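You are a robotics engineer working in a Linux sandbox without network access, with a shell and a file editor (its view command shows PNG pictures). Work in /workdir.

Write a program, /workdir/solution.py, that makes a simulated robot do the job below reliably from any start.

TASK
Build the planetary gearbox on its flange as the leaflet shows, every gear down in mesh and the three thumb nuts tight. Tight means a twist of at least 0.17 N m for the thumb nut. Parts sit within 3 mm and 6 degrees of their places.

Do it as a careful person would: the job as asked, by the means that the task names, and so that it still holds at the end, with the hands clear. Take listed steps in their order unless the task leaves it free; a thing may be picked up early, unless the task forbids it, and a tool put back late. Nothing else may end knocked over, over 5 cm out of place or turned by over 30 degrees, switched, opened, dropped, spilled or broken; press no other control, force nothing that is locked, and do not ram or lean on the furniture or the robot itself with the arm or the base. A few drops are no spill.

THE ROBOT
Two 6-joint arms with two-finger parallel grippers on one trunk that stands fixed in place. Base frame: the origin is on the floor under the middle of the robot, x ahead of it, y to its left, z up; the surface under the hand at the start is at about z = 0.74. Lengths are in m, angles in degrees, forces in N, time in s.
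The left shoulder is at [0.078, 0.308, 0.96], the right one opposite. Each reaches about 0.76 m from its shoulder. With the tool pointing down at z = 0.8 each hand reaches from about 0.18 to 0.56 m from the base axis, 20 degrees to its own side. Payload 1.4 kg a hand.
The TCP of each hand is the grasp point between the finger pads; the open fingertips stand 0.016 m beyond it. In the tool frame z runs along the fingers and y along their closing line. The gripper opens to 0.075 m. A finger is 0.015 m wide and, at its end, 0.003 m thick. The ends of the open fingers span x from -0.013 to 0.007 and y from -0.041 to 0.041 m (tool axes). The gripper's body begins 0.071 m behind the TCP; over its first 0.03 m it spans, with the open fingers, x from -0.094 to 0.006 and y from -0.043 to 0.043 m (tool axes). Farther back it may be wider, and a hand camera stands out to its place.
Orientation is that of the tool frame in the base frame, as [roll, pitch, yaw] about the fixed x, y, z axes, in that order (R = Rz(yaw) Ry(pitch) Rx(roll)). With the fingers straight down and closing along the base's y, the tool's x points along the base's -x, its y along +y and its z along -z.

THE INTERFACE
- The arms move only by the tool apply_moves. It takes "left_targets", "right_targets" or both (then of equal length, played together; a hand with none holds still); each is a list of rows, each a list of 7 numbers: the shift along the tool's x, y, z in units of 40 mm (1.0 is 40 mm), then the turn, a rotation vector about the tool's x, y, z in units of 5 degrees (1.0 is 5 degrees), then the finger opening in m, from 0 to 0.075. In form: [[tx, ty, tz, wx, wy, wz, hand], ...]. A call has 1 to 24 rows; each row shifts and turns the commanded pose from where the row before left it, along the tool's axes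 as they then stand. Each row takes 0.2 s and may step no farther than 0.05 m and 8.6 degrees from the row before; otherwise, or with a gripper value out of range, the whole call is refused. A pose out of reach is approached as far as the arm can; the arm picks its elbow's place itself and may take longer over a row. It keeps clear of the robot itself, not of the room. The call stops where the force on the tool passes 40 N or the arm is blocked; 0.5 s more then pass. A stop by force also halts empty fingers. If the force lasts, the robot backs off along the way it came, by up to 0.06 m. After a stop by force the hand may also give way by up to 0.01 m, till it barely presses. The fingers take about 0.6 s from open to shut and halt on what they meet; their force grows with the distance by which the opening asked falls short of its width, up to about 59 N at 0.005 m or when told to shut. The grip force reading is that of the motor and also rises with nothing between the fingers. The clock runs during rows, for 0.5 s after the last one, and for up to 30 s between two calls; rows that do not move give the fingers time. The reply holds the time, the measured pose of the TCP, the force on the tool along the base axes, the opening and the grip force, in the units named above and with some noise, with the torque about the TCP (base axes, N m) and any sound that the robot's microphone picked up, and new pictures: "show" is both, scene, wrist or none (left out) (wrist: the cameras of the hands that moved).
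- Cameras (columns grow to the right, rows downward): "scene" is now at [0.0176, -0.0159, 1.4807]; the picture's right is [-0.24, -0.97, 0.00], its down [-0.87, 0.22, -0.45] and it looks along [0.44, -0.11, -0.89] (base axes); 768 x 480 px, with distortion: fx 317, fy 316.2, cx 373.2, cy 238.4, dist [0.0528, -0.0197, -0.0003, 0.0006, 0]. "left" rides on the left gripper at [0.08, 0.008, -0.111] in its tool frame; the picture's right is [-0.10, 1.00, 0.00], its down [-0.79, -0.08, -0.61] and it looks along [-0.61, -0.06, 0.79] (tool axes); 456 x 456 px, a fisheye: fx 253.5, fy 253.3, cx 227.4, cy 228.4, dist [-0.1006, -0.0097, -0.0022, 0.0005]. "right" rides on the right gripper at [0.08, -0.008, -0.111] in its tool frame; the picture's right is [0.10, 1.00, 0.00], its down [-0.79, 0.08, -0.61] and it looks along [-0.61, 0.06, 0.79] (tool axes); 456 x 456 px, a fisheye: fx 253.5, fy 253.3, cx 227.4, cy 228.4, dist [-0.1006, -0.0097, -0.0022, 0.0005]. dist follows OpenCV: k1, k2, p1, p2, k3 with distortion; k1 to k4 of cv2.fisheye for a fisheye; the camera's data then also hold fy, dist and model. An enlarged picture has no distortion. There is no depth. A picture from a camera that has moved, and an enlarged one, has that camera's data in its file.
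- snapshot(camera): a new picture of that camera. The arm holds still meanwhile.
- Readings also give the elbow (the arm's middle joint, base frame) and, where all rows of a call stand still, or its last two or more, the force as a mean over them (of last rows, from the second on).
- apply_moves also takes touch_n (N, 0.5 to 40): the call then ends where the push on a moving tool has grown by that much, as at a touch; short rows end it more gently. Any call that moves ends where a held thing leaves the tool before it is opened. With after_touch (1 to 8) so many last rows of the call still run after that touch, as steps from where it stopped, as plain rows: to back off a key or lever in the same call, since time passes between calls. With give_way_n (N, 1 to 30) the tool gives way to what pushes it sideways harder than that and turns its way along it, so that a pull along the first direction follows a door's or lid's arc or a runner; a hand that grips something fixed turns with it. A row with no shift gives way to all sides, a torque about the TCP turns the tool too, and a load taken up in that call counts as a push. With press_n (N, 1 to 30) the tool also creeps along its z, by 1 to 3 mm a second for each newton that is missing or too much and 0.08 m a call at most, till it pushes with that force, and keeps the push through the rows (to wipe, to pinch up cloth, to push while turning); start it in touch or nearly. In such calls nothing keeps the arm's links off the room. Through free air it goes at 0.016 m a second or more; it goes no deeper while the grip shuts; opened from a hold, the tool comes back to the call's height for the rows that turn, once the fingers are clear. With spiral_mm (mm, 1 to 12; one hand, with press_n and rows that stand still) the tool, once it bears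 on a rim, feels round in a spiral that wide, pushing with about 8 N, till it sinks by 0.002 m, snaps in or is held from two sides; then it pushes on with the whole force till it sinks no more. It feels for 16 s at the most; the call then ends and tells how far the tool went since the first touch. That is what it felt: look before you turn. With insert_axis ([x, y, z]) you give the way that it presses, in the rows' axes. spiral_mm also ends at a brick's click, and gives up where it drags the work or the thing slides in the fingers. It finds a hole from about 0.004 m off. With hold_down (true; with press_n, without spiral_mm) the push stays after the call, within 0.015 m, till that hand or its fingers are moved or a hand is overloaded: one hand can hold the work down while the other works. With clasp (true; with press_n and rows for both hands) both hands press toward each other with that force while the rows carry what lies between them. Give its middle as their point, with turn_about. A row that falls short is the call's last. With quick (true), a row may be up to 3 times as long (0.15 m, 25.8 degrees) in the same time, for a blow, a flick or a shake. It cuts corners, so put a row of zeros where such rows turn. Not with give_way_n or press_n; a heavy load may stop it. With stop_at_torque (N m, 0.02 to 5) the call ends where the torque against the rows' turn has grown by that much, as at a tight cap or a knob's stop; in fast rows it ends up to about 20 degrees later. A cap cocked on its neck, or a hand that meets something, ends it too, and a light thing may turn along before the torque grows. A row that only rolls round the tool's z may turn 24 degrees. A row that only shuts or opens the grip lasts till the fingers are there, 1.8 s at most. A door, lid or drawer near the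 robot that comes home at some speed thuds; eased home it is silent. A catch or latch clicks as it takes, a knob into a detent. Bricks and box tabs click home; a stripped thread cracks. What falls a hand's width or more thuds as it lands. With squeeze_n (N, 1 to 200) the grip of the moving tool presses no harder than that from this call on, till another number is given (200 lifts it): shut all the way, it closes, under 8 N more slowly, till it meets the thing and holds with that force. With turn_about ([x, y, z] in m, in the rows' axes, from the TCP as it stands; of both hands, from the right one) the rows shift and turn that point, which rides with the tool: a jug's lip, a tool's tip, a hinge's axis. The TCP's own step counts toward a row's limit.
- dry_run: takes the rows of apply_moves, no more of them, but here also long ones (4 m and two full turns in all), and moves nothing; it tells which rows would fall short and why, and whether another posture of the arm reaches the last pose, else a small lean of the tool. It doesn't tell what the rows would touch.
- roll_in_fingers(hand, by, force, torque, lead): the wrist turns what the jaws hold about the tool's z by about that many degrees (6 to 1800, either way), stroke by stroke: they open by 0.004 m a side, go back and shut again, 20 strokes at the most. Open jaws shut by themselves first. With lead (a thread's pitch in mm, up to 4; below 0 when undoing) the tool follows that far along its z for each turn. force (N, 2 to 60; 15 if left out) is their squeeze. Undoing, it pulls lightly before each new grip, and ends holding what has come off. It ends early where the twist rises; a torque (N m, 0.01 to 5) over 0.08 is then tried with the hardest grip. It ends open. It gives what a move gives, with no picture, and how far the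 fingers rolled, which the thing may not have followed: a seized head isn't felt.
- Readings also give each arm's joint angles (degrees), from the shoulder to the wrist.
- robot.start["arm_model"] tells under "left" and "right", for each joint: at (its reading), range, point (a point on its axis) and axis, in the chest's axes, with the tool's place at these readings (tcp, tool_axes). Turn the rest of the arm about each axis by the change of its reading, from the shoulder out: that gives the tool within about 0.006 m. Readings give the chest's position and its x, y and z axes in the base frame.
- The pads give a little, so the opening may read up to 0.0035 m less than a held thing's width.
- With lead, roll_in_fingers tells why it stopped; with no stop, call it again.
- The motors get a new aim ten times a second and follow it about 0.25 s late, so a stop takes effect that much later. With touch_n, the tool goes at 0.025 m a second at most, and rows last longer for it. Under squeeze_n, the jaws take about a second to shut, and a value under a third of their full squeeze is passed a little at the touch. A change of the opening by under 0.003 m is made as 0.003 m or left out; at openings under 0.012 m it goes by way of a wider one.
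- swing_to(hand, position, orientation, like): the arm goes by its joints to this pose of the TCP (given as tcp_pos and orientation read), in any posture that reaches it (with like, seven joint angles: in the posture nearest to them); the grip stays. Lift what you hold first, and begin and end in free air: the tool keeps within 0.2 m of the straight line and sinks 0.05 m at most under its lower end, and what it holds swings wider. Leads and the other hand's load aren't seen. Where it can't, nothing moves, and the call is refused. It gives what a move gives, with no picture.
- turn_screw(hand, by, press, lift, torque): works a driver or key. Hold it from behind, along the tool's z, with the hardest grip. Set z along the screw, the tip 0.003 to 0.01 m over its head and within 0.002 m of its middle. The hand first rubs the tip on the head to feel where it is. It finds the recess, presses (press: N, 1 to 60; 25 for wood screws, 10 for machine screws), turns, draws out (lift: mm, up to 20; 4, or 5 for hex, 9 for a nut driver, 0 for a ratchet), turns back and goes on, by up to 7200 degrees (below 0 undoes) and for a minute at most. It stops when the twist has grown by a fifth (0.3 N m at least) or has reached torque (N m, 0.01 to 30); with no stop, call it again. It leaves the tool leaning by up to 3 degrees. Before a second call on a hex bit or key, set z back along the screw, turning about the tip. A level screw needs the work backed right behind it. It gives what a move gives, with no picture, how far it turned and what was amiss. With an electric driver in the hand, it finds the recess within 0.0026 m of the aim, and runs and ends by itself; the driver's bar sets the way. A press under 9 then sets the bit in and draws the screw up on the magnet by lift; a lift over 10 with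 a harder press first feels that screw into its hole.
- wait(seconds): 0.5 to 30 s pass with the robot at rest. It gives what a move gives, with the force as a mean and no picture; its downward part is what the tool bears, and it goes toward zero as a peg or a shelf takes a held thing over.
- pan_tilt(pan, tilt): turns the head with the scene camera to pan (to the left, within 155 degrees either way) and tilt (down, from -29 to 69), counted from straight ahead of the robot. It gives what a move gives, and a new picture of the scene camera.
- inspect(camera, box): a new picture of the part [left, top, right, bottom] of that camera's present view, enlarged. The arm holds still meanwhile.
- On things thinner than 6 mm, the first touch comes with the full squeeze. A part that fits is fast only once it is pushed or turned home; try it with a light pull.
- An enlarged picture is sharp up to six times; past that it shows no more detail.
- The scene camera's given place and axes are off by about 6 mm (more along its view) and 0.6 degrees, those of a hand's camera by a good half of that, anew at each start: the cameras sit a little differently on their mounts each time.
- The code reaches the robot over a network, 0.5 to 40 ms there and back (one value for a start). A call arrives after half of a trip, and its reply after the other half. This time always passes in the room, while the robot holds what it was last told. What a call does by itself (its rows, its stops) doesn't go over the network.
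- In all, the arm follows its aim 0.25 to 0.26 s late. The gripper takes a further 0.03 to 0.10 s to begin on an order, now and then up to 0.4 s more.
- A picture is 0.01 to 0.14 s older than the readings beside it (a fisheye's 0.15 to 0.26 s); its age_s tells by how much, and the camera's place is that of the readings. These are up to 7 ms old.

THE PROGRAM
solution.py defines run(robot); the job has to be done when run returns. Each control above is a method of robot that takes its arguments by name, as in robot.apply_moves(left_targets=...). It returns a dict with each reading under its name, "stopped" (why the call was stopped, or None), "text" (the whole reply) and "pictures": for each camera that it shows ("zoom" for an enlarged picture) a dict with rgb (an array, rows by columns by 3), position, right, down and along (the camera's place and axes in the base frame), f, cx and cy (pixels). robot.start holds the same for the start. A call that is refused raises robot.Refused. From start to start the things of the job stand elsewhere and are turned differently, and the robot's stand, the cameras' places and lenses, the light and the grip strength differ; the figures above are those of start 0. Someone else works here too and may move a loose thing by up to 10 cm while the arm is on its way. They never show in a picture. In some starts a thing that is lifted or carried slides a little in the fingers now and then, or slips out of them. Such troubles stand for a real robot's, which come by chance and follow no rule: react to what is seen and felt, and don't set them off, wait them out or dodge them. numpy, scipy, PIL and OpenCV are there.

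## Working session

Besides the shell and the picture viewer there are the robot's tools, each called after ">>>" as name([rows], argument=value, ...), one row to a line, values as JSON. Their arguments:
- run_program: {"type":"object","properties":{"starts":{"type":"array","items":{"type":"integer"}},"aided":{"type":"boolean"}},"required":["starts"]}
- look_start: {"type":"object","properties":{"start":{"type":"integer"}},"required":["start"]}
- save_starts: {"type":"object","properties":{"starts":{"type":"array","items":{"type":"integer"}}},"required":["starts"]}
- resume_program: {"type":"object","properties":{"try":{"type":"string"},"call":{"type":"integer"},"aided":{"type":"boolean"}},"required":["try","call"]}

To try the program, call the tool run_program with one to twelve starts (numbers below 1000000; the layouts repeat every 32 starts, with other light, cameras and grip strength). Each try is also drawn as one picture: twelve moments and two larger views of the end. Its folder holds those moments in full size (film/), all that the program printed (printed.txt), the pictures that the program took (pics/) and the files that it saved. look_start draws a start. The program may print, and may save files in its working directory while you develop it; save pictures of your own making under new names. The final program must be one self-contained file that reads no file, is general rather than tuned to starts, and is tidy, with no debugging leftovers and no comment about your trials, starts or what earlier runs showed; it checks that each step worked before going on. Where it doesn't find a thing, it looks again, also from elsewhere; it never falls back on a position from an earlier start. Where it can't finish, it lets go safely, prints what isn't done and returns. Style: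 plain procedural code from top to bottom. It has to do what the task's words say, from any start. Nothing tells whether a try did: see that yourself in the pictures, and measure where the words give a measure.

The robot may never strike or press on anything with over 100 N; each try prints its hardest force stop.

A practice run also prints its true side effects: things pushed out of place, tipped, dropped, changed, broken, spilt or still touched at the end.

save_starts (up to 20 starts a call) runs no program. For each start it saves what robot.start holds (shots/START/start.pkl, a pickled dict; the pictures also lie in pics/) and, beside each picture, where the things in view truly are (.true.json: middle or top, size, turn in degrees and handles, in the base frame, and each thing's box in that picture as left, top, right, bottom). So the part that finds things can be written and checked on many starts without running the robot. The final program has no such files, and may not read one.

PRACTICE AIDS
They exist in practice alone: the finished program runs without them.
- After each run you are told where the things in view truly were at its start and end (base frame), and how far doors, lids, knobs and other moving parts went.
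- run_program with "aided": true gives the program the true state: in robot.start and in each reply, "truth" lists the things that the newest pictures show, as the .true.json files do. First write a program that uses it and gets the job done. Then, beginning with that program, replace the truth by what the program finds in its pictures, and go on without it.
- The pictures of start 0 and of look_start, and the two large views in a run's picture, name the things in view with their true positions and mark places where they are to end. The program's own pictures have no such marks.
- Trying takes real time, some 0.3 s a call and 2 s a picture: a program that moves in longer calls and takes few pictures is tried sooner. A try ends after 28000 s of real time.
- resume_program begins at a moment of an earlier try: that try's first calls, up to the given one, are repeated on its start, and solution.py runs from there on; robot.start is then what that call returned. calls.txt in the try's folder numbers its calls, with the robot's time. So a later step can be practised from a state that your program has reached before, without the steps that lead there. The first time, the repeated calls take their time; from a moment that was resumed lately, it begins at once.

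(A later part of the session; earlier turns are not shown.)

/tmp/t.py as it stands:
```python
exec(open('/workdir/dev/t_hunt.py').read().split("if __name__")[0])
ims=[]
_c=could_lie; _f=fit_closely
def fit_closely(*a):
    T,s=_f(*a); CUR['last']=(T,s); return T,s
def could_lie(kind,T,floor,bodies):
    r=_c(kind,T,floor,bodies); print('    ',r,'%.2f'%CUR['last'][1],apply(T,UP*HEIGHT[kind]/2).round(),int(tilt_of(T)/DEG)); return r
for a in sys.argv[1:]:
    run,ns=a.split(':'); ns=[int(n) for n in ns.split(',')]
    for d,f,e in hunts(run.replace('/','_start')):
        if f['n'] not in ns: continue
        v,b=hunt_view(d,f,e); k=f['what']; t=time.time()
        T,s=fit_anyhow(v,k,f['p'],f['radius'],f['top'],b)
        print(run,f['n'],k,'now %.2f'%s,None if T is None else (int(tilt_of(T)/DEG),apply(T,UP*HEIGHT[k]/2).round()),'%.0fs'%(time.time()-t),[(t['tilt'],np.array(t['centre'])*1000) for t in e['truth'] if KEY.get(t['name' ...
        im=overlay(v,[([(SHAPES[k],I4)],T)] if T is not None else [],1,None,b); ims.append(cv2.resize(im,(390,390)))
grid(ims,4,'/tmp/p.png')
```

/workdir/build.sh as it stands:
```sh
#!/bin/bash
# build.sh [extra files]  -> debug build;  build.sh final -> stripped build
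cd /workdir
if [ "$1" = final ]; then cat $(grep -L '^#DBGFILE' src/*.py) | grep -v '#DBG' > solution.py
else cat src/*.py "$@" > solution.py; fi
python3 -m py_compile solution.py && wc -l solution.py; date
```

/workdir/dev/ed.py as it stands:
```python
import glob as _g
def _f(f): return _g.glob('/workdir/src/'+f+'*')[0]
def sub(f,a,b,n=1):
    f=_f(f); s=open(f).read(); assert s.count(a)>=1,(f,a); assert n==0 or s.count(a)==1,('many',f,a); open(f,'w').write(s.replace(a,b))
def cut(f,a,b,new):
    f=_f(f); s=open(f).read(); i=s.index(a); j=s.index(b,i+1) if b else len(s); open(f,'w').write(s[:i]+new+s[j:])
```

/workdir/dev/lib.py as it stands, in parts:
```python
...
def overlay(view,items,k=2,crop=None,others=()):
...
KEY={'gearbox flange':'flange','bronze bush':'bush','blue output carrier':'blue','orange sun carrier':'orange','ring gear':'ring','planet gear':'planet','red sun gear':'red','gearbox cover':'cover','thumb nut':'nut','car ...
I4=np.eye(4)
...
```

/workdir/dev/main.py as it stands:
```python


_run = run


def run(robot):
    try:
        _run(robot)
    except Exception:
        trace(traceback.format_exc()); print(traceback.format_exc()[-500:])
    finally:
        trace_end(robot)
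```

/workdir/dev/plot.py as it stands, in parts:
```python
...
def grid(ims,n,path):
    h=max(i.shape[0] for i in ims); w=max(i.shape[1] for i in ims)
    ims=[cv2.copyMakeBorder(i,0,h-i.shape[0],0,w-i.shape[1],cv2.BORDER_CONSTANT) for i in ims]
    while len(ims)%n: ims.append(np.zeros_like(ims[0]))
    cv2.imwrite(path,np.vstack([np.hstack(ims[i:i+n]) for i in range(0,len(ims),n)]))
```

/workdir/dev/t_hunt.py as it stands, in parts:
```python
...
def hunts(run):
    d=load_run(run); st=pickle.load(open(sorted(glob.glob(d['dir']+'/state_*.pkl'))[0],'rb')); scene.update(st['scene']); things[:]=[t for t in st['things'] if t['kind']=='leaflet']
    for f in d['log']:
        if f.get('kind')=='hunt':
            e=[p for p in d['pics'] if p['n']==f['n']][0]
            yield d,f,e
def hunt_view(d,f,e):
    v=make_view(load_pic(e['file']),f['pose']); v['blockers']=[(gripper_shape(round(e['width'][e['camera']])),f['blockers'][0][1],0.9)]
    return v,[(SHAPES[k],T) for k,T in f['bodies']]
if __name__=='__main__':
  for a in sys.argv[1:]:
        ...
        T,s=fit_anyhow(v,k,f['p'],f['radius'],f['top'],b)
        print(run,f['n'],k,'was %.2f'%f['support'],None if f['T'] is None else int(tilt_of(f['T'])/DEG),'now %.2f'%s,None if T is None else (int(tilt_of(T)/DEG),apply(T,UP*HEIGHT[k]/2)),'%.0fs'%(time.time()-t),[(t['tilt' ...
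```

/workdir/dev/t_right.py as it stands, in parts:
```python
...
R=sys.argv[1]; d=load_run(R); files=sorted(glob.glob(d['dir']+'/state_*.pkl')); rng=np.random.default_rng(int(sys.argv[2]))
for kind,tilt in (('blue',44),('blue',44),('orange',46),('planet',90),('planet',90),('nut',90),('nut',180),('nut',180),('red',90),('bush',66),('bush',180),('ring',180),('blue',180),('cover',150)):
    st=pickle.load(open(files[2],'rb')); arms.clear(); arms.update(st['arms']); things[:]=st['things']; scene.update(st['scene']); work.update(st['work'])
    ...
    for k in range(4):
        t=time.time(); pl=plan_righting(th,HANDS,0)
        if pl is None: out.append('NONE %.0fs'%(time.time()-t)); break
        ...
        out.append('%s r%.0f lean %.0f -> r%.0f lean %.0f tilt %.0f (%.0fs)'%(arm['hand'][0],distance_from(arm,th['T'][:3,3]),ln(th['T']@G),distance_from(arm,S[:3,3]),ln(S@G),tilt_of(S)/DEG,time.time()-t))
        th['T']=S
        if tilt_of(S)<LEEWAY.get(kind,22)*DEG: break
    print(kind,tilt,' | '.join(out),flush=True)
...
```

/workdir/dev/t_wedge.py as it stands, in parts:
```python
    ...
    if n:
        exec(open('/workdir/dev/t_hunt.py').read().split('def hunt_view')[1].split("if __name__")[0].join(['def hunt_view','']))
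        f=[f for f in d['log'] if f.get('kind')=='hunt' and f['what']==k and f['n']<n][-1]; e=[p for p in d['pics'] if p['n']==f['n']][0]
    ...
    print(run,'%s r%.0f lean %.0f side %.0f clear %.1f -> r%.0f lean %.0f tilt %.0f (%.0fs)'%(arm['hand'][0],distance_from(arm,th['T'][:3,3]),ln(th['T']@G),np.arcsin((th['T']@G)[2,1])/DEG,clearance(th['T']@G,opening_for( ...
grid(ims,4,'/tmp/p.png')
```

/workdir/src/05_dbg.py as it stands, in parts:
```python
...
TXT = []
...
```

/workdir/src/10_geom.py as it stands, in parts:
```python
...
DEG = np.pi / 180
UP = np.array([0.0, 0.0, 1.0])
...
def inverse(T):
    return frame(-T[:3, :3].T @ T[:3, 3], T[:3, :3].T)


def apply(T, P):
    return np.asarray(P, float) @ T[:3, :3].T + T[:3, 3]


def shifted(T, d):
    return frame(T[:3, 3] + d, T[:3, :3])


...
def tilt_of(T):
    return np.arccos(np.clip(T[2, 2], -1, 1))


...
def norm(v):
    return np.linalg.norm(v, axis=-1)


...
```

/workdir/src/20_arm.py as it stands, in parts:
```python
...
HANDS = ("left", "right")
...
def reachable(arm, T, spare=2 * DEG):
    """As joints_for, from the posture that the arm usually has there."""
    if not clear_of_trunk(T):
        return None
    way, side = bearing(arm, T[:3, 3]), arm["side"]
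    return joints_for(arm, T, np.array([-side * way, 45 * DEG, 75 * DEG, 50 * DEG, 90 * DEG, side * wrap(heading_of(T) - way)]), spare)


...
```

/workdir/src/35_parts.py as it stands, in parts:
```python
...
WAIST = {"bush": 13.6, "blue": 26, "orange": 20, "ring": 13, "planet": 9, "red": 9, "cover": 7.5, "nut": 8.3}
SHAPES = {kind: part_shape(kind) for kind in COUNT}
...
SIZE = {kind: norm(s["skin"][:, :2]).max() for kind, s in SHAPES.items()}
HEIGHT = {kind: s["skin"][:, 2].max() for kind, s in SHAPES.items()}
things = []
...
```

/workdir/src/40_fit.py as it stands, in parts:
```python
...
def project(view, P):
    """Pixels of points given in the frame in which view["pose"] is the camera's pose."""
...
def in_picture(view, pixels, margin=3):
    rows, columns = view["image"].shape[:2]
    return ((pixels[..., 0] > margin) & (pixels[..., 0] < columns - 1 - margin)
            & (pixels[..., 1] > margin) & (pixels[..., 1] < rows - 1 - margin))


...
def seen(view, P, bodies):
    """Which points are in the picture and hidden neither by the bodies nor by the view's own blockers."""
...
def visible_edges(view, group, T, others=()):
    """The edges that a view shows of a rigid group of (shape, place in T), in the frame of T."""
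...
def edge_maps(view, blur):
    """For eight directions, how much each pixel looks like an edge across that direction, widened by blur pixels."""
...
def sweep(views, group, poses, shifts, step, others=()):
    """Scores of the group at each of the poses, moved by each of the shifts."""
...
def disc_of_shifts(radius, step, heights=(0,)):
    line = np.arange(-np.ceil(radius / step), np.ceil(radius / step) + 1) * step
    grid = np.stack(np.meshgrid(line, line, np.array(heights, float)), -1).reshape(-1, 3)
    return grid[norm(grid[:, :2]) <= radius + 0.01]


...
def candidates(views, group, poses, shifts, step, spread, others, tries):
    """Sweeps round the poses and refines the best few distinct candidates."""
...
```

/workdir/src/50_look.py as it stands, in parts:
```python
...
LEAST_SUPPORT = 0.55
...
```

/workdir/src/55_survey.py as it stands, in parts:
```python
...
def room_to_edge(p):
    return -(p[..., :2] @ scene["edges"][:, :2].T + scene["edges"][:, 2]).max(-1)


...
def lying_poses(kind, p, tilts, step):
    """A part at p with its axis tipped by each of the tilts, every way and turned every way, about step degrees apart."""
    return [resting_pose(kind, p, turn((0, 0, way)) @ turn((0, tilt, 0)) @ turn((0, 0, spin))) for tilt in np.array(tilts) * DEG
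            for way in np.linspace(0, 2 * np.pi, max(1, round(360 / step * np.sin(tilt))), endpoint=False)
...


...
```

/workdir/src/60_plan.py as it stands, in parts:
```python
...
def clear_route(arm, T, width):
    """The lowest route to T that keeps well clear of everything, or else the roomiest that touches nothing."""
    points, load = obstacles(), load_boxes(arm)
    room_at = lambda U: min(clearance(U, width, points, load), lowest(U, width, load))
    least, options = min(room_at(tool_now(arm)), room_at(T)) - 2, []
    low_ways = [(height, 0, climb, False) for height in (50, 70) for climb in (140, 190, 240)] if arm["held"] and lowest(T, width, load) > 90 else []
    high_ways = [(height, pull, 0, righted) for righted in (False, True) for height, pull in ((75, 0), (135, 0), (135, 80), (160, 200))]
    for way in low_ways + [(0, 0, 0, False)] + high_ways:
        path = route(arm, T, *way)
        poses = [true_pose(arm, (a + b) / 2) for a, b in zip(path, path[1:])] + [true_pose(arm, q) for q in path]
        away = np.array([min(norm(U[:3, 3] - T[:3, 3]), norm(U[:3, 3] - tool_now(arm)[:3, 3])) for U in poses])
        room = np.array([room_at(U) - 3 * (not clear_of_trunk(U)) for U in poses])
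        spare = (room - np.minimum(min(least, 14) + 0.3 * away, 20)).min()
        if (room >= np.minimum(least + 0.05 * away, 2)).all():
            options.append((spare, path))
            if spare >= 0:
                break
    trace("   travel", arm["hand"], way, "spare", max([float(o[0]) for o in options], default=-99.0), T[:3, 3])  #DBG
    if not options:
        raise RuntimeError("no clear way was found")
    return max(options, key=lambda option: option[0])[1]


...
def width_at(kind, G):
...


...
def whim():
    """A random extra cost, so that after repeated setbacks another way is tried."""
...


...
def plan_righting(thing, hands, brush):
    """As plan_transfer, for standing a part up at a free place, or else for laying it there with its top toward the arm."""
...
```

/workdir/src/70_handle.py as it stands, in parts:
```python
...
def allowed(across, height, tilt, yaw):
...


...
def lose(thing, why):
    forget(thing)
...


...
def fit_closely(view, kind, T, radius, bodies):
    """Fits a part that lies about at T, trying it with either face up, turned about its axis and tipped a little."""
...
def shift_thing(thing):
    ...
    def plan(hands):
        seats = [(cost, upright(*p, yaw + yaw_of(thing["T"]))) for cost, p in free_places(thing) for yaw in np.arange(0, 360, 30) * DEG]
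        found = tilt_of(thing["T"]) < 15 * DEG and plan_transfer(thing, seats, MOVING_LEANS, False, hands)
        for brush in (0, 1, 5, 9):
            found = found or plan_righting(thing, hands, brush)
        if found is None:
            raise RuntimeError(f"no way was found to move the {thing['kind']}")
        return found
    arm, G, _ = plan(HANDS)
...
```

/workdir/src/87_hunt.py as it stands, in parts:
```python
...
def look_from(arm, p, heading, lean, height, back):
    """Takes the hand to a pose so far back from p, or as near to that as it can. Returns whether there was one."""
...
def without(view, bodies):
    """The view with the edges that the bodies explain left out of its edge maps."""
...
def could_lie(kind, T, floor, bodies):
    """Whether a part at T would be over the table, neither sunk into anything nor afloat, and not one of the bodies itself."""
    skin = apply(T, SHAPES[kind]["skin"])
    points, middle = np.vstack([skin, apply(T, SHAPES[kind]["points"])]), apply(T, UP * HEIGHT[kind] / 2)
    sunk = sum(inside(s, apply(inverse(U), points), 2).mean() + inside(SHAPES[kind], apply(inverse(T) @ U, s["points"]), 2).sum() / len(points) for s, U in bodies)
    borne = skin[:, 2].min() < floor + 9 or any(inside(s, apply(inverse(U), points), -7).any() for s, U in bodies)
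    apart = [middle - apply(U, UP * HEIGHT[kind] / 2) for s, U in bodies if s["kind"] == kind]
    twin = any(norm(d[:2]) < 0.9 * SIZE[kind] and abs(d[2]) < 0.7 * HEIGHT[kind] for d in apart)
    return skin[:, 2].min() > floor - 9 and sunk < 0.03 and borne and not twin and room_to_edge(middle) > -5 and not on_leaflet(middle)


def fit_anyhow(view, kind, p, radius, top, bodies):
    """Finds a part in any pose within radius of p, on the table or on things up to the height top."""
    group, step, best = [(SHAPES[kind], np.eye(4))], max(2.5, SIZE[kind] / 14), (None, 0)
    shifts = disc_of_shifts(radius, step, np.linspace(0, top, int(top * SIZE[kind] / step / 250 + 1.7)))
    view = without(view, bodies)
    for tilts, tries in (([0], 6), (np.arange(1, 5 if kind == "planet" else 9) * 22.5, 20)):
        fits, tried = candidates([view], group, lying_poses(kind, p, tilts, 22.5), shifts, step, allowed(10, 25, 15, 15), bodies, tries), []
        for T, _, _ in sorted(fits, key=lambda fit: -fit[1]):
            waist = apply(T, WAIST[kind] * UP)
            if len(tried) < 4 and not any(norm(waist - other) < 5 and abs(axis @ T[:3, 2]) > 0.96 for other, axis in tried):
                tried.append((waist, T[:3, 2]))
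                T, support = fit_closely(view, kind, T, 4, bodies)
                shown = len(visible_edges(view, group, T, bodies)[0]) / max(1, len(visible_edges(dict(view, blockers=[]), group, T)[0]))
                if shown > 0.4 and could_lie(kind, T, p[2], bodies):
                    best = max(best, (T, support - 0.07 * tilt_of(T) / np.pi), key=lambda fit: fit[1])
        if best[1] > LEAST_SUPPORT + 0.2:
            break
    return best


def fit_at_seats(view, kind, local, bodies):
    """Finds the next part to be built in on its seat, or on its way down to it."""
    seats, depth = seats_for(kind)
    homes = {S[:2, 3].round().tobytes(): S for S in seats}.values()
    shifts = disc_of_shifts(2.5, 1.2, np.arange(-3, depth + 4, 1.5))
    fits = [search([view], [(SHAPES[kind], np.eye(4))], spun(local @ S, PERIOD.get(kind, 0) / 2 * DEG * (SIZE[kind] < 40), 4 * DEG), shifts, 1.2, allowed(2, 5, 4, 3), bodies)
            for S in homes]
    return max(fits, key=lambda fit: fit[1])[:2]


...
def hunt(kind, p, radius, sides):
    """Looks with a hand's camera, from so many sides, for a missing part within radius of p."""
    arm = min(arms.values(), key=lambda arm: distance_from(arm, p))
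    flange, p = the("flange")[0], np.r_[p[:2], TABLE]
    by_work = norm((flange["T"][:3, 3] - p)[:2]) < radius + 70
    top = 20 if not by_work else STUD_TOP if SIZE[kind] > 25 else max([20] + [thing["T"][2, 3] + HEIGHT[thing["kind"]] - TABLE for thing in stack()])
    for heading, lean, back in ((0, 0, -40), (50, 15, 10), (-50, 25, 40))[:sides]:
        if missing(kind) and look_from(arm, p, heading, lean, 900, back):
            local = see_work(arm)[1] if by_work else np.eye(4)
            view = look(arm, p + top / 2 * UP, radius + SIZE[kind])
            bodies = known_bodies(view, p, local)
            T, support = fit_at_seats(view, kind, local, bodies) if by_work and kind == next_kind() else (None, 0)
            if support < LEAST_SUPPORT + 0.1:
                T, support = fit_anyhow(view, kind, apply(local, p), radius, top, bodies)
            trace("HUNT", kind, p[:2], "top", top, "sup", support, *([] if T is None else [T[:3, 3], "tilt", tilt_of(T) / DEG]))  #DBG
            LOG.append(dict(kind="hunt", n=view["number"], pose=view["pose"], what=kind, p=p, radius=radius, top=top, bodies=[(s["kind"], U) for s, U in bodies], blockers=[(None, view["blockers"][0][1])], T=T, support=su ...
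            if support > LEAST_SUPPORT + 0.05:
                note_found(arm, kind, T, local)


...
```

```bash
cd /workdir; python3 - <<'E'
exec(open('/workdir/dev/ed.py').read())
cut('87','def fit_anyhow(','    view = without','''def fit_anyhow(view, kind, p, radius, top, bodies):
    """Finds a part in any pose within radius of p, on the table or on things up to the height top."""
    group, step, best = [(SHAPES[kind], np.eye(4))], max(2.5, SIZE[kind] / 14), (None, 0)
    shifts = disc_of_shifts(radius, step, np.linspace(0, top, int(top / max(16, 0.8 * SIZE[kind]) + 1.7)))
    props = np.vstack([apply(T, s["skin"][::3]) for s, T in bodies] + [p])
    shifts = np.array([d for d in shifts if d[2] == 0 or (norm(props - p - d) < SIZE[kind] + 20).any()])
''')
sub('87','''                shown = len(visible_edges(view, group, T, bodies)[0]) / max(1, len(visible_edges(dict(view, blockers=[]), group, T)[0]))
''','''                shown = len(visible_edges(view, group, T, bodies)[0]) / max(1, len(visible_edges(dict(view, blockers=[]), group, T)[0]))
                shown *= in_picture(view, project(view, apply(T, SHAPES[kind]["skin"]))).mean()
''')
sub('87','room_to_edge(middle) > -5','room_to_edge(middle) > 5')
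sub('87','look_from(arm, p, heading, lean, 900, back):','look_from(arm, p, heading + 10 * (whim() - whim()), lean, 900, back):')
sub('70','''        if found is None:
            raise RuntimeError(f"no way was found to move the {thing['kind']}")
''','''        if found is None:
            lose(thing, "can't be got at")
''')
E
./build.sh dev/main.py; python3 /tmp/t.py 026/64:259,261,288,293 026/67:217,251,256 | grep -v "^   "; sed -i 's/LEEWAY.get(kind,22)/LEEWAY[kind]/' dev/t_right.py; python3 - <<'E'
s=open('/workdir/dev/t_right.py').read()
s=s.replace("pl=plan_righting(th,HANDS,0)","pl=next((p for b in (0,1,5,9) for p in [plan_righting(th,HANDS,b)] if p),None)")
s=s.replace("        th['T']=S\n","""        arm['now']=reachable(arm,shifted(th['T']@G,12*UP)); arm['held']=th; th['where']='hand'; arm['hold']=inverse(G); arm['width']=width_at(kind,G); arm['grip']=0
        try: clear_route(arm,shifted(S@G,22*UP),arm['width']); out[-1]+=' '+' '.join(TXT[-1].split()[4:10])
        except RuntimeError as e: out[-1]+=' '+str(e)
        arm['held']=None; th['where']='table'
        th['T']=S
""")
s=s.replace("('blue',44),('blue',44),","('blue',44),").replace("('planet',90),('planet',90),","('planet',90),").replace(",('blue',180),('cover',150)",",('bush',180),('nut',180)")
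open('/workdir/dev/t_right.py','w').write(s)
E
python3 dev/t_right.py 026_start65 1 > /tmp/a.txt 2>&1 & python3 dev/t_right.py 026_start69 2 > /tmp/b.txt 2>&1; wait; cat /tmp/a.txt /tmp/b.txt | sed 's/(0, 0, 0, False) //; s/False/F/g; s/lean/l/g; s/spare //g'
```

```text
2503 solution.py
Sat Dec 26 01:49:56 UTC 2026
026/64 259 nut now 0.00 None 9s [(90, array([337., -89., 839.]))]
026/64 261 nut now 0.66 (18, array([342., -34., 772.])) 10s [(90, array([337., -89., 839.]))]
026/64 288 nut now 0.69 (10, array([342., -16., 744.])) 11s [(90, array([337., -89., 839.]))]
026/64 293 nut now 0.53 (14, array([300., -74., 756.])) 13s [(90, array([337., -89., 839.]))]
026/67 217 ring now 0.52 (69, array([356.,   7., 786.])) 19s [(0, array([357.,  53., 773.])), (52, array([353.,  11., 785.]))]
026/67 251 ring now 0.71 (64, array([350.,  22., 805.])) 25s [(0, array([357.,  53., 773.])), (52, array([353.,  11., 785.]))]
026/67 256 ring now 0.75 (61, array([270.,  42., 785.])) 25s [(0, array([357.,  53., 773.])), (52, array([353.,  11., 785.]))]
blue 44 l r629 l -44 -> r496 l 0 tilt 0 (5s) (75, 0, 0, F) 1.49
orange 46 r r472 l -4 -> r381 l -40 tilt 10 (0s) (75, 0, 0, F) 4.21
planet 90 r r494 l -15 -> r349 l 10 tilt 90 (0s) (75, 0, 0, F) 12.80 | r r349 l -40 -> r341 l 30 tilt 20 (0s) (75, 0, 0, F) 10.87
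nut 90 r r465 l -30 -> r342 l 30 tilt 30 (0s) (75, 0, 0, F) 11.52
nut 180 r r433 l -40 -> r340 l 40 tilt 100 (1s) (75, 0, 0, F) 10.46 | r r340 l 30 -> r337 l -40 tilt 30 (0s) (75, 0, 0, F) 9.16
nut 180 r r502 l -40 -> r330 l 40 tilt 100 (0s) (135, 80, 0, F) 10.95 | r r330 l -30 -> r326 l 40 tilt 30 (0s) (75, 0, 0, F) 9.36
red 90 r r449 l -40 -> r426 l 40 tilt 10 (1s) (75, 0, 0, F) 11.39
bush 66 l r388 l 6 -> r408 l -30 tilt 30 (1s) (75, 0, 0, F) 7.88
bush 180 l r396 l -40 -> r412 l 40 tilt 100 (1s) (75, 0, 0, F) 3.62 | l r412 l 30 -> r408 l -40 tilt 30 (1s) (75, 0, 0, F) 7.45
ring 180 r r421 l -40 -> r420 l 40 tilt 100 (1s) (75, 0, 0, F) 10.24 | r r420 l 50 -> r415 l -30 tilt 20 (1s) (75, 0, 0, F) 2.00
bush 180 l r396 l -40 -> r412 l 40 tilt 100 (1s) (75, 0, 0, F) 4.17 | l r412 l 30 -> r408 l -40 tilt 30 (1s) (75, 0, 0, F) 7.36
nut 180 r r502 l -40 -> r330 l 40 tilt 100 (0s) (135, 80, 0, F) 10.95 | r r330 l -30 -> r326 l 40 tilt 30 (0s) (75, 0, 0, F) 9.33
-20.0
blue 44 l r313 l 31 -> r360 l -10 tilt 0 (1s) 2.05
orange 46 r r341 l -16 -> r342 l 30 tilt 0 (1s) (75, 0, 0, F) 8.04
planet 90 l r515 l -15 -> r422 l 10 tilt 90 (0s) (75, 0, 0, F) 12.79 | l r422 l -30 -> r413 l 40 tilt 20 (0s) (75, 0, 0, F) 10.53
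nut 90 r r345 l -30 -> r373 l 30 tilt 30 (0s) (75, 0, 0, F) 9.60
nut 180 r r339 l -40 -> r410 l 40 tilt 100 (1s) (75, 0, 0, F) 10.23 | r r410 l 30 -> r421 l -40 tilt 30 (0s) (75, 0, 0, F) 9.25
nut 180 r r339 l -40 -> r410 l 40 tilt 100 (1s) (75, 0, 0, F) 10.23 | r r410 l 30 -> r421 l -40 tilt 30 (0s) (75, 0, 0, F) 9.31
red 90 l r538 l -40 -> r331 l 40 tilt 10 (1s) (135, 0, 0, True) 10.68
bush 66 l r276 l -26 -> r305 l 20 tilt 20 (0s) (75, 0, 0, F) 9.65
bush 180 l r269 l -40 -> r307 l 40 tilt 100 (1s) (75, 0, 0, F) 6.08 | l r307 l -30 -> r311 l 40 tilt 30 (0s) (75, 0, 0, F) 7.40
ring 180 l r440 l -40 -> r384 l 40 tilt 100 (1s) (75, 0, 0, F) 0.91 | l r384 l 50 -> r383 l -30 tilt 20 (1s) (75, 0, 0, F) 2.00
bush 180 l r269 l -40 -> r307 l 40 tilt 100 (1s) (75, 0, 0, F) 6.01 | l r307 l -30 -> r311 l 40 tilt 30 (0s) (75, 0, 0, F) 7.40
nut 180 r r447 l -40 -> r413 l 40 tilt 100 (1s) (75, 0, 0, F) 10.48 | r r413 l 30 -> r410 l -40 tilt 30 (0s) (75, 0, 0, F) 9.26
-20.0
```

```bash
cd /workdir; cat > /tmp/t2.py <<'E'
exec(open('/workdir/dev/t_hunt.py').read().split("if __name__")[0])
ims=[]
for d,f,e in hunts('026_start64'):
    if f['n'] not in (259,261): continue
    v,b=hunt_view(d,f,e); k='nut'; v=without(v,b); g=[(SHAPES[k],I4)]
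    F=[T for s,T in b if s['kind']=='flange'][0]; tr=[t for t in e['truth'] if 'flange' in t['name']][0]
    c=np.array([337.,-89,740])+(F[:3,3]-np.r_[np.array(tr['centre'][:2])*1000,740]); print(c,f['p'],F[:3,3])
    poses=lying_poses(k,c,[90],22.5); sh=disc_of_shifts(12,2.5,[80,87,94]); sc=sweep([v],g,poses,sh,2.5); i,j=np.unravel_index(sc.argmax(),sc.shape)
    T,s=fit_closely(v,k,shifted(poses[i],sh[j]),4,b); print('local best',sc.max(),sh[j],s,apply(T,UP*6.4),tilt_of(T)/DEG,could_lie(k,T,740,b))
    poses=lying_poses(k,f['p'],np.arange(1,9)*22.5,22.5); sh=disc_of_shifts(65,2.5,[0,30,60,87]); sc=sweep([v],g,poses,sh,2.5); print('global',sc.max(),np.sort(sc.max(0))[::-1][[10,100,300]])
    ims.append(cv2.resize(overlay(v,[(g,T)],1,None,b),(450,450))); m=edge_maps(v,1).max(0); ims.append(cv2.resize(np.dstack([m*255]*3).astype(np.uint8),(450,450)))
grid(ims,4,'/tmp/p.png')
E
python3 /tmp/t2.py
```

```text
[336.25 -75.82 739.46] [327.67 -79.45 740.  ] [375.25 -88.82 739.46]
local best 0.47051383124457463 [ 2.5  2.5 80. ] 0.8674417214965703 [336.42 -76.53 840.24] 89.60500507961326 True
global 0.5648925680863229 [0.51 0.45 0.41]
[336.9  -75.5  739.42] [327.67 -79.45 740.  ] [375.9  -88.5  739.42]
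local best 0.4303368319984244 [ 2.5  5.  80. ] 0.6543588552097827 [337.59 -70.42 830.45] 90.7897175174572 True
global 0.5156213138880354 [0.47 0.41 0.37]
```

View /tmp/p.png

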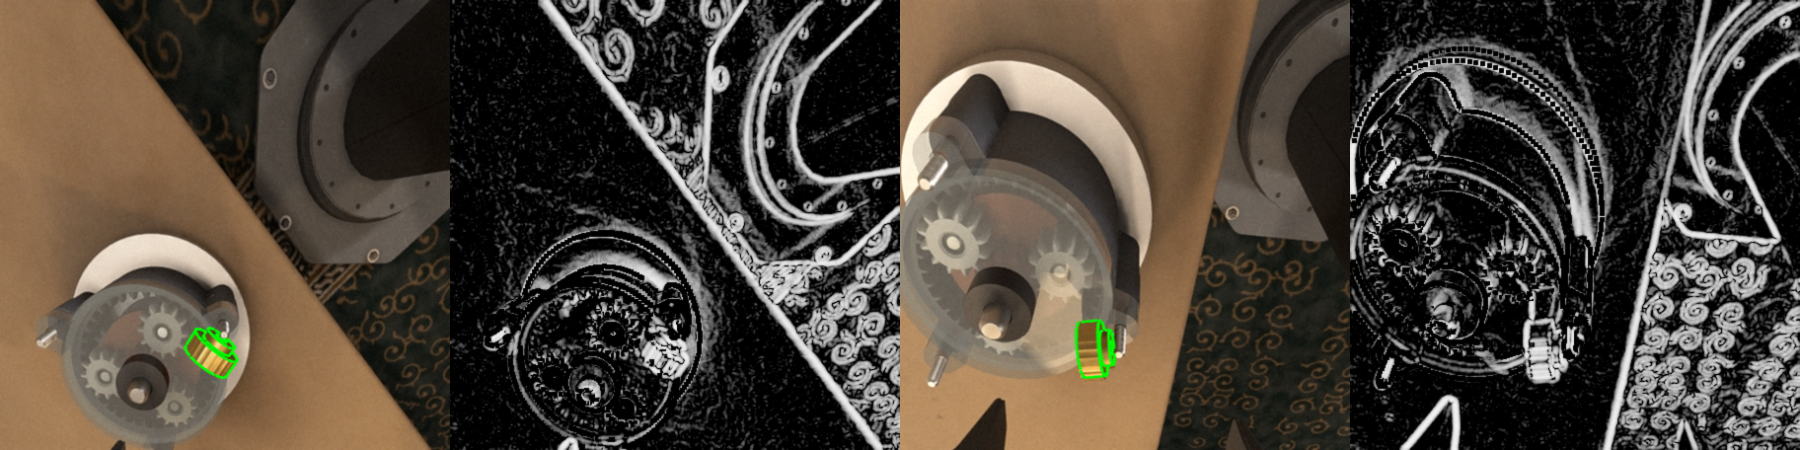

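```bash
cd /workdir; python3 - <<'E'
exec(open('/workdir/dev/ed.py').read())
cut('87','def fit_anyhow(','    view = without','''def height_under(P, bodies, reach):
    """How high the highest broad piece of the bodies is within reach of each of the points P, counted from these."""
    heights = np.zeros(len(P))
    for s, T in bodies:
        for x, y, bore, radius, _, high in s["tubes"] + [(0, 0, 0, 44, 0, 15)] * (s["kind"] == "cover"):
            top = apply(T, (x, y, high))
            away = norm((P - top)[:, :2])
            heights = np.maximum(heights, (top[2] - P[:, 2]) * (away < radius + reach) * (away >= bore - reach) * (radius > 5))
    return heights


def resting_places(kind, p, radius, step, top, bodies):
    """The shifts from p to where a part may have come to rest. A large one may hang on the studs, up to the height top."""
    shifts = disc_of_shifts(radius, step)
    shifts = shifts[room_to_edge(p + shifts) > 5]
    low, high = (height_under(p + shifts, bodies, reach) for reach in (0, 0.8 * SIZE[kind]))
    layers = [low, (low + high) / 2, high] if SIZE[kind] < 25 else [np.minimum(z, 5 * high) for z in np.linspace(0, top, 5)]
    return np.unique(np.vstack([shifts + np.outer(np.round(z / 4) * 4, UP) for z in layers]), axis=0)


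def fit_anyhow(view, kind, p, radius, top, bodies):
    """Finds a part in any pose within radius of p, on the table or on other things."""
    group, step, best = [(SHAPES[kind], np.eye(4))], max(2.5, SIZE[kind] / 14), (None, 0)
    shifts = resting_places(kind, p, radius, step, top, bodies)
''')
E
./build.sh dev/main.py; cat > /tmp/t3.py <<'E'
exec(open('/workdir/dev/t_hunt.py').read().split("if __name__")[0])
for run in sys.argv[1:]:
    last=-9
    for d,f,e in hunts(run):
        k=f['what']
        tr=[(t['tilt'],np.array(t['centre'])*1000) for t in e['truth'] if KEY.get(t['name'])==k and norm(np.array(t['centre'][:2])*1000-f['p'][:2])<f['radius']+25]
        if f['support']>0.75 and f['T'] is not None and tilt_of(f['T'])<.2: continue
        if f['n']-last<12 and f['n']>0 and last>0 and cnt>=2: continue
        cnt=cnt+1 if f['n']-last<12 else 1; last=f['n']
        v,b=hunt_view(d,f,e); t=time.time()
        try: T,s=fit_anyhow(v,k,f['p'],f['radius'],f['top'],b)
        except Exception as x: print(run,f['n'],repr(x)); continue
        print(run[9:],f['n'],k,'was %.2f'%f['support'],None if f['T'] is None else int(tilt_of(f['T'])/DEG),'now %.2f'%s,*(() if T is None else (int(tilt_of(T)/DEG),apply(T,UP*HEIGHT[k]/2).astype(int))),'|',*['%d%s'%(a,b.astype(int)) for a,b in tr if not(a<3 and b[2]>770)],flush=True)
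E
python3 /tmp/t3.py 026_start64 026_start67 026_start66 026_start69 > /tmp/a.txt 2>&1 & python3 /tmp/t3.py 026_start71 026_start72 026_start73 026_start75 026_start68 > /tmp/b.txt 2>&1; wait; cat /tmp/a.txt /tmp/b.txt | sed -E 's/ +/ /g; s/0\././g'
```

```text
2521 solution.py
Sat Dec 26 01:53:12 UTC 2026
64 103 planet was .65 1 now .68 4 [320 55 750] | 0[319 45 749]
64 166 ring was .12 172 now .23 66 [540 242 794] |
64 167 ring was .42 45 now .34 47 [606 255 791] |
64 212 planet was .64 0 now .64 1 [ 433 -159 753] | 180[ 434 -174 749]
64 259 nut was .00 None now .56 93 [ 286 -103 753] | 90[337 -89 839]
64 261 nut was .64 2 now .65 27 [343 -19 752] | 90[337 -89 839]
64 285 nut was .66 0 now .64 3 [287 -94 740] | 90[337 -89 839]
64 288 nut was .70 33 now .75 29 [344 -22 759] | 90[337 -89 839]
64 354 nut was .48 83 now .46 12 [309 -79 769] | 90[338 -90 839]
64 356 nut was .70 134 now .67 70 [320 -69 817] | 90[338 -90 839]
64 373 nut was .00 None now .00 | 90[338 -90 839]
64 375 nut was .72 117 now .76 115 [325 -37 751] | 90[338 -90 839]
64 388 nut was .73 119 now .76 61 [331 -18 744] | 90[338 -91 839]
67 217 ring was .56 68 now .52 69 [356 7 786] | 52[353 11 785]
67 219 ring was .00 None now .58 91 [421 53 851] | 52[353 11 785]
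67 241 ring was .38 68 now .41 111 [354 -10 806] | 52[353 11 785]
67 243 ring was .31 62 now .38 91 [409 71 806] |
67 256 ring was .75 61 now .75 61 [269 42 785] | 52[353 11 785]
66 101 ring was .00 None now .00 |
66 103 ring was .67 2 now .57 86 [349 89 868] |
66 189 planet was .72 0 now .72 0 [ 647 -210 747] | 0[ 643 -205 749]
69 70 ring was .66 1 now .66 1 [550 234 749] | 0[550 245 753]
69 185 red was .72 0 now .72 0 [368 8 763] | 0[366 20 764]
69 221 cover was .75 1 now .59 14 [367 98 840] |
69 263 nut was .82 165 now .82 165 [300 2 741] | 180[299 11 746]
71 38 cover was .74 6 now .74 6 [ 390 -126 754] | 0[ 393 -131 753]
71 78 bush was .00 None now .00 | 0[358 -85 769]
71 124 planet was .47 23 now .41 16 [ 334 -301 754] | 0[ 324 -290 749]
71 171 planet was .48 70 now .45 90 [ 338 -116 773] |
71 173 planet was .44 11 now .51 91 [ 348 -150 772] |
71 200 planet was .80 89 now .79 89 [ 570 -307 752] | 90[ 566 -306 754]
71 299 cover was .73 4 now .74 4 [ 371 -114 853] |
71 348 nut was .96 13 now .96 13 [ 488 -309 742] | 0[ 482 -307 746]
72 78 bush was .57 45 now .27 8 [605 257 771] |
72 79 bush was .00 None now .27 14 [654 255 750] |
72 192 red was .77 105 now .77 105 [329 96 823] | 106[327 89 823]
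73 43 ring was .89 17 now .89 17 [ 482 -480 765] | 18[ 479 -479 766]
73 241 planet was .68 1 now .68 1 [692 333 748] | 0[690 334 749]
75 161 planet was .63 0 now .63 0 [ 474 -238 748] | 0[ 476 -241 749]
75 174 planet was .00 None now .00 |
75 176 planet was .74 0 now .77 0 [ 337 -116 812] |
75 218 nut was .76 175 now .76 175 [ 401 -346 749] | 180[ 404 -348 746]
75 230 nut was .79 178 now .79 178 [ 504 -391 744] | 180[ 404 -348 746]
```

```bash
cd /workdir; sed -i 's/np.linspace(0, top, 5)\]/np.linspace(0, top, 7)]/' src/87_hunt.py; ./build.sh dev/main.py; cat > /tmp/t2.py <<'E'
exec(open('/workdir/dev/t_hunt.py').read().split("if __name__")[0])
for d,f,e in hunts('026_start64'):
    if f['n'] not in (259,): continue
    v,b=hunt_view(d,f,e); k='nut'; v=without(v,b); g=[(SHAPES[k],I4)]
    sh=resting_places(k,f['p'],65,2.5,110,b); print(len(sh),sh[norm(sh[:,:2]-[8.6,3])<2])
    poses=lying_poses(k,f['p'],np.arange(1,9)*22.5,22.5); sc=sweep([v],g,poses,sh,2.5); o=np.argsort(-sc.max(0))
    print([(sh[j].round().tolist(),round(sc[:,j].max(),2)) for j in o[:400:25]]); j=np.flatnonzero(norm(sh[:,:2]-[8.6,3])<4); print(sc[:,j].max(0))
    for T,s,_ in candidates([v],g,poses,sh,2.5,allowed(10,25,15,15),b,20): print('%.2f'%s,apply(T,UP*6.4).round(),int(tilt_of(T)/DEG),end='; ')
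E
python3 /tmp/t2.py
```

```text
2521 solution.py
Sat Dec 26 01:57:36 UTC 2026
3174 [[ 7.5  2.5 88. ]
 [10.   2.5 88. ]]
[([2.0, -20.0, 20.0], np.float64(0.48)), ([-38.0, 20.0, 0.0], np.float64(0.44)), ([25.0, 32.0, 20.0], np.float64(0.41)), ([0.0, -18.0, 52.0], np.float64(0.4)), ([8.0, 32.0, 20.0], np.float64(0.38)), ([-40.0, -48.0, 0.0], np.float64(0.38)), ([2.0, -30.0, 20.0], np.float64(0.37)), ([-40.0, -15.0, 0.0], np.float64(0.36)), ([-2.0, 25.0, 20.0], np.float64(0.36)), ([-35.0, -2.0, 0.0], np.float64(0.35)), ([-35.0, 5.0, 0.0], np.float64(0.35)), ([-10.0, -25.0, 20.0], np.float64(0.34)), ([-8.0, 5.0, 72.0], np.float64(0.34)), ([12.0, -38.0, 52.0], np.float64(0.34)), ([25.0, 40.0, 20.0], np.float64(0.33)), ([-40.0, -32.0, 0.0], np.float64(0.33))]
[0.31 0.26 0.27 0.31 0.36 0.38 0.31 0.41 0.37 0.35]
0.51 [332. -96. 755.] 85; 0.45 [ 291. -114.  755.] 86; 0.45 [290. -90. 751.] 86; 0.52 [291. -98. 757.] 86; 0.45 [290. -65. 752.] 86; 0.51 [ 338. -104.  764.] 85; 0.74 [351. -49. 755.] 42; 0.54 [ 291. -103.  753.] 86; 0.43 [290. -56. 755.] 86; 0.46 [290. -74. 754.] 86; 0.38 [319. -98. 749.] 86; 0.39 [291. -82. 754.] 88; 0.40 [320. -96. 754.] 93; 0.39 [ 291. -122.  753.] 87; 0.55 [334. -99. 759.] 84; 0.42 [ 336. -107.  756.] 84; 0.50 [331. -91. 755.] 83; 0.54 [ 323. -108.  756.] 79; 0.40 [290. -27. 752.] 87; 0.49 [337. -41. 750.] 90; 
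```

```bash
cd /workdir; python3 - <<'E'
exec(open('/workdir/dev/ed.py').read())
sub('87','''    shifts = resting_places(kind, p, radius, step, top, bodies)
''','''    shifts = resting_places(kind, p, radius, step, top, bodies)
    if SIZE[kind] < 25:
        shifts = shifts[seen(view, p + shifts + 0.8 * HEIGHT[kind] * UP, bodies)]
''')
sub('87','22.5, 20)):','22.5, 20 if SIZE[kind] > 25 else 40))[:2 * bool(len(shifts))]:')
sub('87','shifts[room_to_edge(p + shifts) > 5]','shifts[room_to_edge(p + shifts) > 8]')
E
./build.sh dev/main.py; python3 /tmp/t.py 026/64:259,261,285,288,354,356,373,375 026/69:221 026/66:103| grep -v "^   " | cut -c1-90
```

```text
2523 solution.py
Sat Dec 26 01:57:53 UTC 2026
026/64 259 nut now 0.00 None 5s [(90, array([337., -89., 839.]))]
026/64 261 nut now 0.63 (131, array([343., -40., 790.])) 4s [(90, array([337., -89., 839.]
026/64 285 nut now 0.52 (89, array([293., -94., 753.])) 5s [(90, array([337., -89., 839.])
026/64 288 nut now 0.75 (29, array([344., -23., 759.])) 5s [(90, array([337., -89., 839.])
026/64 354 nut now 0.46 (12, array([310., -80., 770.])) 5s [(90, array([338., -90., 839.])
026/64 356 nut now 0.63 (70, array([324., -79., 830.])) 5s [(90, array([338., -90., 839.])
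026/64 373 nut now 0.00 None 4s [(90, array([338., -90., 839.]))]
026/64 375 nut now 0.76 (115, array([325., -37., 752.])) 4s [(90, array([338., -90., 839.]
026/69 221 cover now 0.59 (14, array([368.,  98., 840.])) 34s [(0, array([373.,  97., 825.
026/66 103 ring now 0.53 (89, array([423., 119., 837.])) 28s [(0, array([358.,  72., 773.]
```

```bash
cd /workdir; cat > /tmp/t2.py <<'E'
exec(open('/workdir/dev/t_hunt.py').read().split("if __name__")[0])
for d,f,e in hunts('026_start64'):
    if f['n'] not in (259,): continue
    v,b=hunt_view(d,f,e); k='nut'; v=without(v,b); g=[(SHAPES[k],I4)]
    sh=resting_places(k,f['p'],65,2.5,110,b); sh=sh[seen(v,f['p']+sh+10*UP,b)]
    poses=lying_poses(k,f['p'],np.arange(1,9)*22.5,22.5)
    for T,s,_ in sorted(candidates([v],g,poses,sh,2.5,allowed(10,25,15,15),b,40),key=lambda x:-x[1])[:14]: print('%.2f'%s,apply(T,UP*6.4).round(),int(tilt_of(T)/DEG),could_lie(k,T,740,b),end='; ')
E
python3 /tmp/t2.py
```

```text
0.76 [335. -94. 760.] 89 False; 0.76 [334. -92. 756.] 88 False; 0.65 [320. -91. 753.] 80 False; 0.63 [355. -43. 756.] 98 False; 0.59 [ 337. -108.  753.] 90 False; 0.59 [287. -87. 752.] 93 True; 0.55 [334. -99. 759.] 84 False; 0.54 [ 291. -103.  753.] 86 True; 0.54 [ 323. -108.  756.] 79 False; 0.52 [319. -88. 757.] 92 False; 0.52 [291. -98. 757.] 86 True; 0.51 [ 338. -104.  764.] 85 False; 0.51 [332. -96. 755.] 85 False; 0.50 [331. -91. 755.] 83 False; 
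```

```bash
cd /workdir; python3 - <<'E'
exec(open('/workdir/dev/ed.py').read())
cut('87','    for tilts, tries in','def fit_at_seats','''    for tilts, tries in (([0], 6), (np.arange(1, 5 if kind == "planet" else 9) * 22.5, 20 if SIZE[kind] > 25 else 40)):
        fits, tried = candidates([view], group, lying_poses(kind, p, tilts, 22.5), shifts, step, allowed(10, 80, 15, 15), bodies, tries), []
        for T, _, _ in sorted(fits, key=lambda fit: -fit[1]):
            waist = apply(T, WAIST[kind] * UP)
            fresh = not any(norm(waist - other) < 5 and abs(axis @ T[:3, 2]) > 0.96 for other, axis in tried)
            if len(tried) < 6 and fresh and share_shown(view, kind, T, bodies) > 0.35:
                tried.append((waist, T[:3, 2]))
                T, support = fit_closely(view, kind, T, 4, bodies)
                if share_shown(view, kind, T, bodies) > 0.4 and could_lie(kind, T, p[2], bodies):
                    best = max(best, (T, support - 0.07 * tilt_of(T) / np.pi), key=lambda fit: fit[1])
        if best[1] > LEAST_SUPPORT + 0.2:
            break
    return best


''')
sub('87','def fit_anyhow(','''def share_shown(view, kind, T, bodies):
    """How much of a part at T would be in the picture and not hidden."""
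    group = [(SHAPES[kind], np.eye(4))]
    free = len(visible_edges(view, group, T, bodies)[0]) / max(1, len(visible_edges(dict(view, blockers=[]), group, T)[0]))
    return free * in_picture(view, project(view, apply(T, SHAPES[kind]["skin"]))).mean()


def fit_anyhow(''')
sub('87','''bodies)]
    view = without''','''bodies)]
    if len(shifts) == 0:
        return best
    view = without''')
sub('87','''    shifts = shifts[room_to_edge(p + shifts) > 8]
''','')
sub('87','''    return np.unique(np.vstack([shifts + np.outer(np.round(z / 4) * 4, UP) for z in layers]), axis=0)''','''    shifts = np.unique(np.vstack([shifts + np.outer(np.round(z / 4) * 4, UP) for z in layers]), axis=0)
    return shifts[room_to_edge(p + shifts) > 8]''')
E
./build.sh dev/main.py; python3 /tmp/t.py 026/64:259,261,285,288,354,356,373,375 026/67:256,251 026/71:200 026/72:192| grep -v "^   " | cut -c1-90
```

```text
2531 solution.py
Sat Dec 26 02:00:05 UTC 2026
026/64 259 nut now 0.84 (89, array([336., -77., 840.])) 6s [(90, array([337., -89., 839.])
026/64 261 nut now 0.67 (82, array([345., -25., 772.])) 5s [(90, array([337., -89., 839.])
026/64 285 nut now 0.57 (9, array([288., -88., 742.])) 6s [(90, array([337., -89., 839.]))
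026/64 288 nut now 0.79 (50, array([344., -31., 773.])) 6s [(90, array([337., -89., 839.])
026/64 354 nut now 0.68 (91, array([352., -82., 835.])) 6s [(90, array([338., -90., 839.])
026/64 356 nut now 0.59 (70, array([320., -74., 819.])) 6s [(90, array([338., -90., 839.])
026/64 373 nut now 0.59 (90, array([351., -41., 774.])) 6s [(90, array([338., -90., 839.])
026/64 375 nut now 0.74 (115, array([324., -34., 746.])) 4s [(90, array([338., -90., 839.]
026/67 251 ring now 0.70 (64, array([350.,  21., 803.])) 42s [(0, array([357.,  53., 773.]
026/67 256 ring now 0.75 (61, array([279.,  22., 802.])) 45s [(0, array([357.,  53., 773.]
026/71 200 planet now 0.79 (89, array([ 570., -307.,  752.])) 4s [(90, array([ 566., -306.
026/72 192 red now 0.76 (105, array([329.,  96., 823.])) 12s [(106, array([327.,  89., 823
```

```bash
cd /workdir; for f in runs/02[0-3]_start*/log.txt; do grep "NUT height" $f | awk -v f=${f:5:12} '{if(NR==1||$7<a)a=$7; if(NR==1||$8<b)b=$8; n++} END{if(n)print f,n,"min nut",a,"min tip",b}'; done; grep -h -E "NUT height|SCREW|stroke" runs/023_start5/log.txt | awk '/SCREW/{c++} c==2' | sed -E 's/ +/ /g; s/\[\(.*//; s/lead \[[^]]*\]//' | cut -c1-120 | head -50
```

```text
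020_start3/l 36 min nut 0.49 min tip 0.76
020_start4/l 36 min nut 0.48 min tip 0.62
023_start1/l 36 min nut 0.50 min tip 0.73
023_start10/ 36 min nut 0.47 min tip 0.71
023_start2/l 36 min nut 0.49 min tip 0.71
023_start5/l 36 min nut 0.47 min tip 0.61
023_start6/l 36 min nut 0.49 min tip 0.62
023_start7/l 36 min nut 0.49 min tip 0.64
023_start9/l 36 min nut 0.48 min tip 0.64
1529.0 p228 SCREW left [399.7 67.63 832. ] 411.49
1540.8 p230 NUT height 91.80 sup 0.53 0.90 [-0.33 0.66 -0.01] 
1553.1 p230 stroke -210 [-0.69 -2.43 1.17 0.67]  M 0.09 F [ 3.97 -3.11 7. ]
1564.6 p230 stroke 210 [ 0.3 1.33 -0.82 0.33]  M -0.09 F [ 5.95 -3.71 -0.69]
1565.5 p231 NUT height 91.49 sup 0.55 0.93 [-0.69 0.18 -0.15] 
1574.9 p231 stroke -210 [-0.89 -2.19 -1.25 0.16]  M 0.07 F [ 5.32 -4.23 6.21]
1586.3 p231 stroke 210 [ 1.41 0.66 -0.57 0.34]  M -0.08 F [ 6.31 -4.01 -0.46]
1587.2 p232 NUT height 91.00 sup 0.54 0.96 [-0.22 0.4 -0.18] 
1596.7 p232 stroke -210 [-0.74 -1.4 -1.33 0.57]  M 0.13 F [ 4.09 -3.67 6.16]
1607.8 p232 stroke 210 [ 1.38 1.53 0.22 -0.04]  M -0.08 F [ 6.73 -4.47 -0.37]
1608.7 p233 NUT height 90.52 sup 0.53 0.99 [-0.17 0.66 -0.01] 
1621.3 p233 stroke -210 [-1.22 -2.03 -0.2 0.54]  M 0.09 F [ 4.52 -3.33 6.45]
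1632.6 p233 stroke 210 [ 0.89 0.59 -0.86 0.3 ]  M -0.06 F [ 6.37 -4.37 -0.13]
1633.5 p234 NUT height 90.03 sup 0.55 0.98 [-0.79 -0.16 0.11] 
1644.7 p234 stroke -210 [-0.02 -1.03 -0.71 0.81]  M 0.11 F [ 4.18 -3.3 5.88]
1655.8 p234 stroke 210 [ 1.04 1.06 -0.08 0.28]  M -0.05 F [ 6.67 -4.31 -0.82]
1656.7 p235 NUT height 89.51 sup 0.55 0.79 [-1.44 -1.13 0.26] 
1667.3 p235 stroke -210 [-0.43 -0.91 -0.72 0.87]  M 0.10 F [ 3.95 -3.15 6.26]
1678.8 p235 stroke 210 [1.17 0.12 0.35 0.02]  M -0.06 F [ 6.33 -4.6 -0.65]
1679.7 p236 NUT height 88.90 sup 0.55 0.64 [-0.56 -0.01 0.03] 
1692.0 p236 stroke -210 [-0.61 -1.3 0.17 0.65]  M 0.07 F [ 4.21 -3.94 6.63]
1703.1 p236 stroke 210 [0.14 0.93 0.2 0.21]  M -0.06 F [ 6.31 -3.6 -0.28]
1704.1 p237 NUT height 88.64 sup 0.51 0.77 [-0.54 -0.24 -0.05] 
1713.5 p237 stroke -210 [-1.37 -2.07 -0.56 0.78]  M 0.07 F [ 4.62 -3.68 6.11]
1724.8 p237 stroke 210 [ 1.06 -0.16 -0.7 0.06]  M -0.07 F [ 6.69 -4.21 -0.46]
1725.8 p238 NUT height 88.29 sup 0.53 0.88 [ 0.3 1.22 -0.2 ] 
1736.3 p238 stroke -210 [-0.53 -1.15 -1.08 0.7 ]  M 0.10 F [ 4.04 -3.38 5.95]
1747.4 p238 stroke 210 [-0.18 0.98 -0.81 0.14]  M -0.09 F [ 6.54 -4.06 -0.4 ]
1748.3 p239 NUT height 87.61 sup 0.53 0.87 [-1.05 -0.3 -0.32] 
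1759.0 p239 stroke -185 [-0.88 -1.89 -0.59 0.74]  M 0.12 F [ 4.58 -4.48 5.98]
1769.3 p239 stroke 185 [0.54 0.91 0. 0.14]  M -0.09 F [ 6.27 -4.15 -0.2 ]
1770.2 p240 NUT height 87.37 sup 0.52 0.75 [-0.28 0.55 -0.05] 
1773.9 p240 stroke -12 [-1.43 -0.44 -1.57 0.99]  M 0.08 F [-3.67 1.47 8.96]
1775.6 p240 stroke -12 [-1.38 -0.86 -1.75 0.43]  M 0.12 F [-5.24 2.51 8.98]
1777.4 p240 stroke -12 [-1.05 -1.3 -1.57 0.61]  M 0.10 F [-3.64 1.94 9.79]
1779.1 p240 stroke -12 [-1.4 -1.72 -1.9 0.33]  M 0.05 F [-6.13 3.42 9.63]
1780.8 p240 stroke -12 [-0.89 -1.62 -1.8 0.56]  M 0.08 F [-4.85 2.26 9.56]
1782.6 p240 stroke -12 [-0.59 -1.12 -1.81 0.63]  M 0.09 F [-5.59 3.35 9.21]
1784.3 p240 stroke -12 [-0.68 -1.51 -1.86 0.7 ]  M 0.14 F [-5.13 3.38 9.25]
1786.0 p240 stroke -12 [-0.51 -1.41 -1.98 0.94]  M 0.15 F [-6.06 4.21 9.98]
1787.8 p240 stroke -12 [-0.4 -1.54 -0.78 1.18]  M 0.24 F [ 3.31 -3.23 6.98]
1789.3 p240 stroke -4 [-0.6 -2.28 -1.35 1.28]  M 0.23 F [ 3.61 -3.72 11.97]
1790.9 p240 stroke -4 [-0.59 -2.28 -1.09 1.42]  M 0.28 F [ 4.79 -4.5 11.12]
1792.4 p240 stroke -4 [-0.69 -2.16 -1.88 1.81]  M 0.27 F [-2.68 1.22 12.11]
1793.9 p240 stroke -4 [-0.57 -2.33 -1.38 1.71]  M 0.31 F [ 5.3 -5.04 13.13]
1795.5 p240 stroke -4 [-0.89 -2.83 -2.13 2.29]  M 0.35 F [-0.1 -0.77 15.05]
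1797.0 p240 stroke -4 [-0.71 -3.08 -1.71 2.14]  M 0.37 F [ 4.6 -4.44 15.29]
1798.5 p240 stroke -4 [-0.82 -2.95 -2.4 2.66]  M 0.44 F [ 0.07 -0.83 16.07]
1800.1 p240 stroke -4 [-0.78 -3.02 -1.81 2.76]  M 0.46 F [ 4.66 -4.63 15.86]
1804.4 p241 NUT height 87.04 sup 0.47 0.83 [-0.04 -0.03 -0.13] 
```

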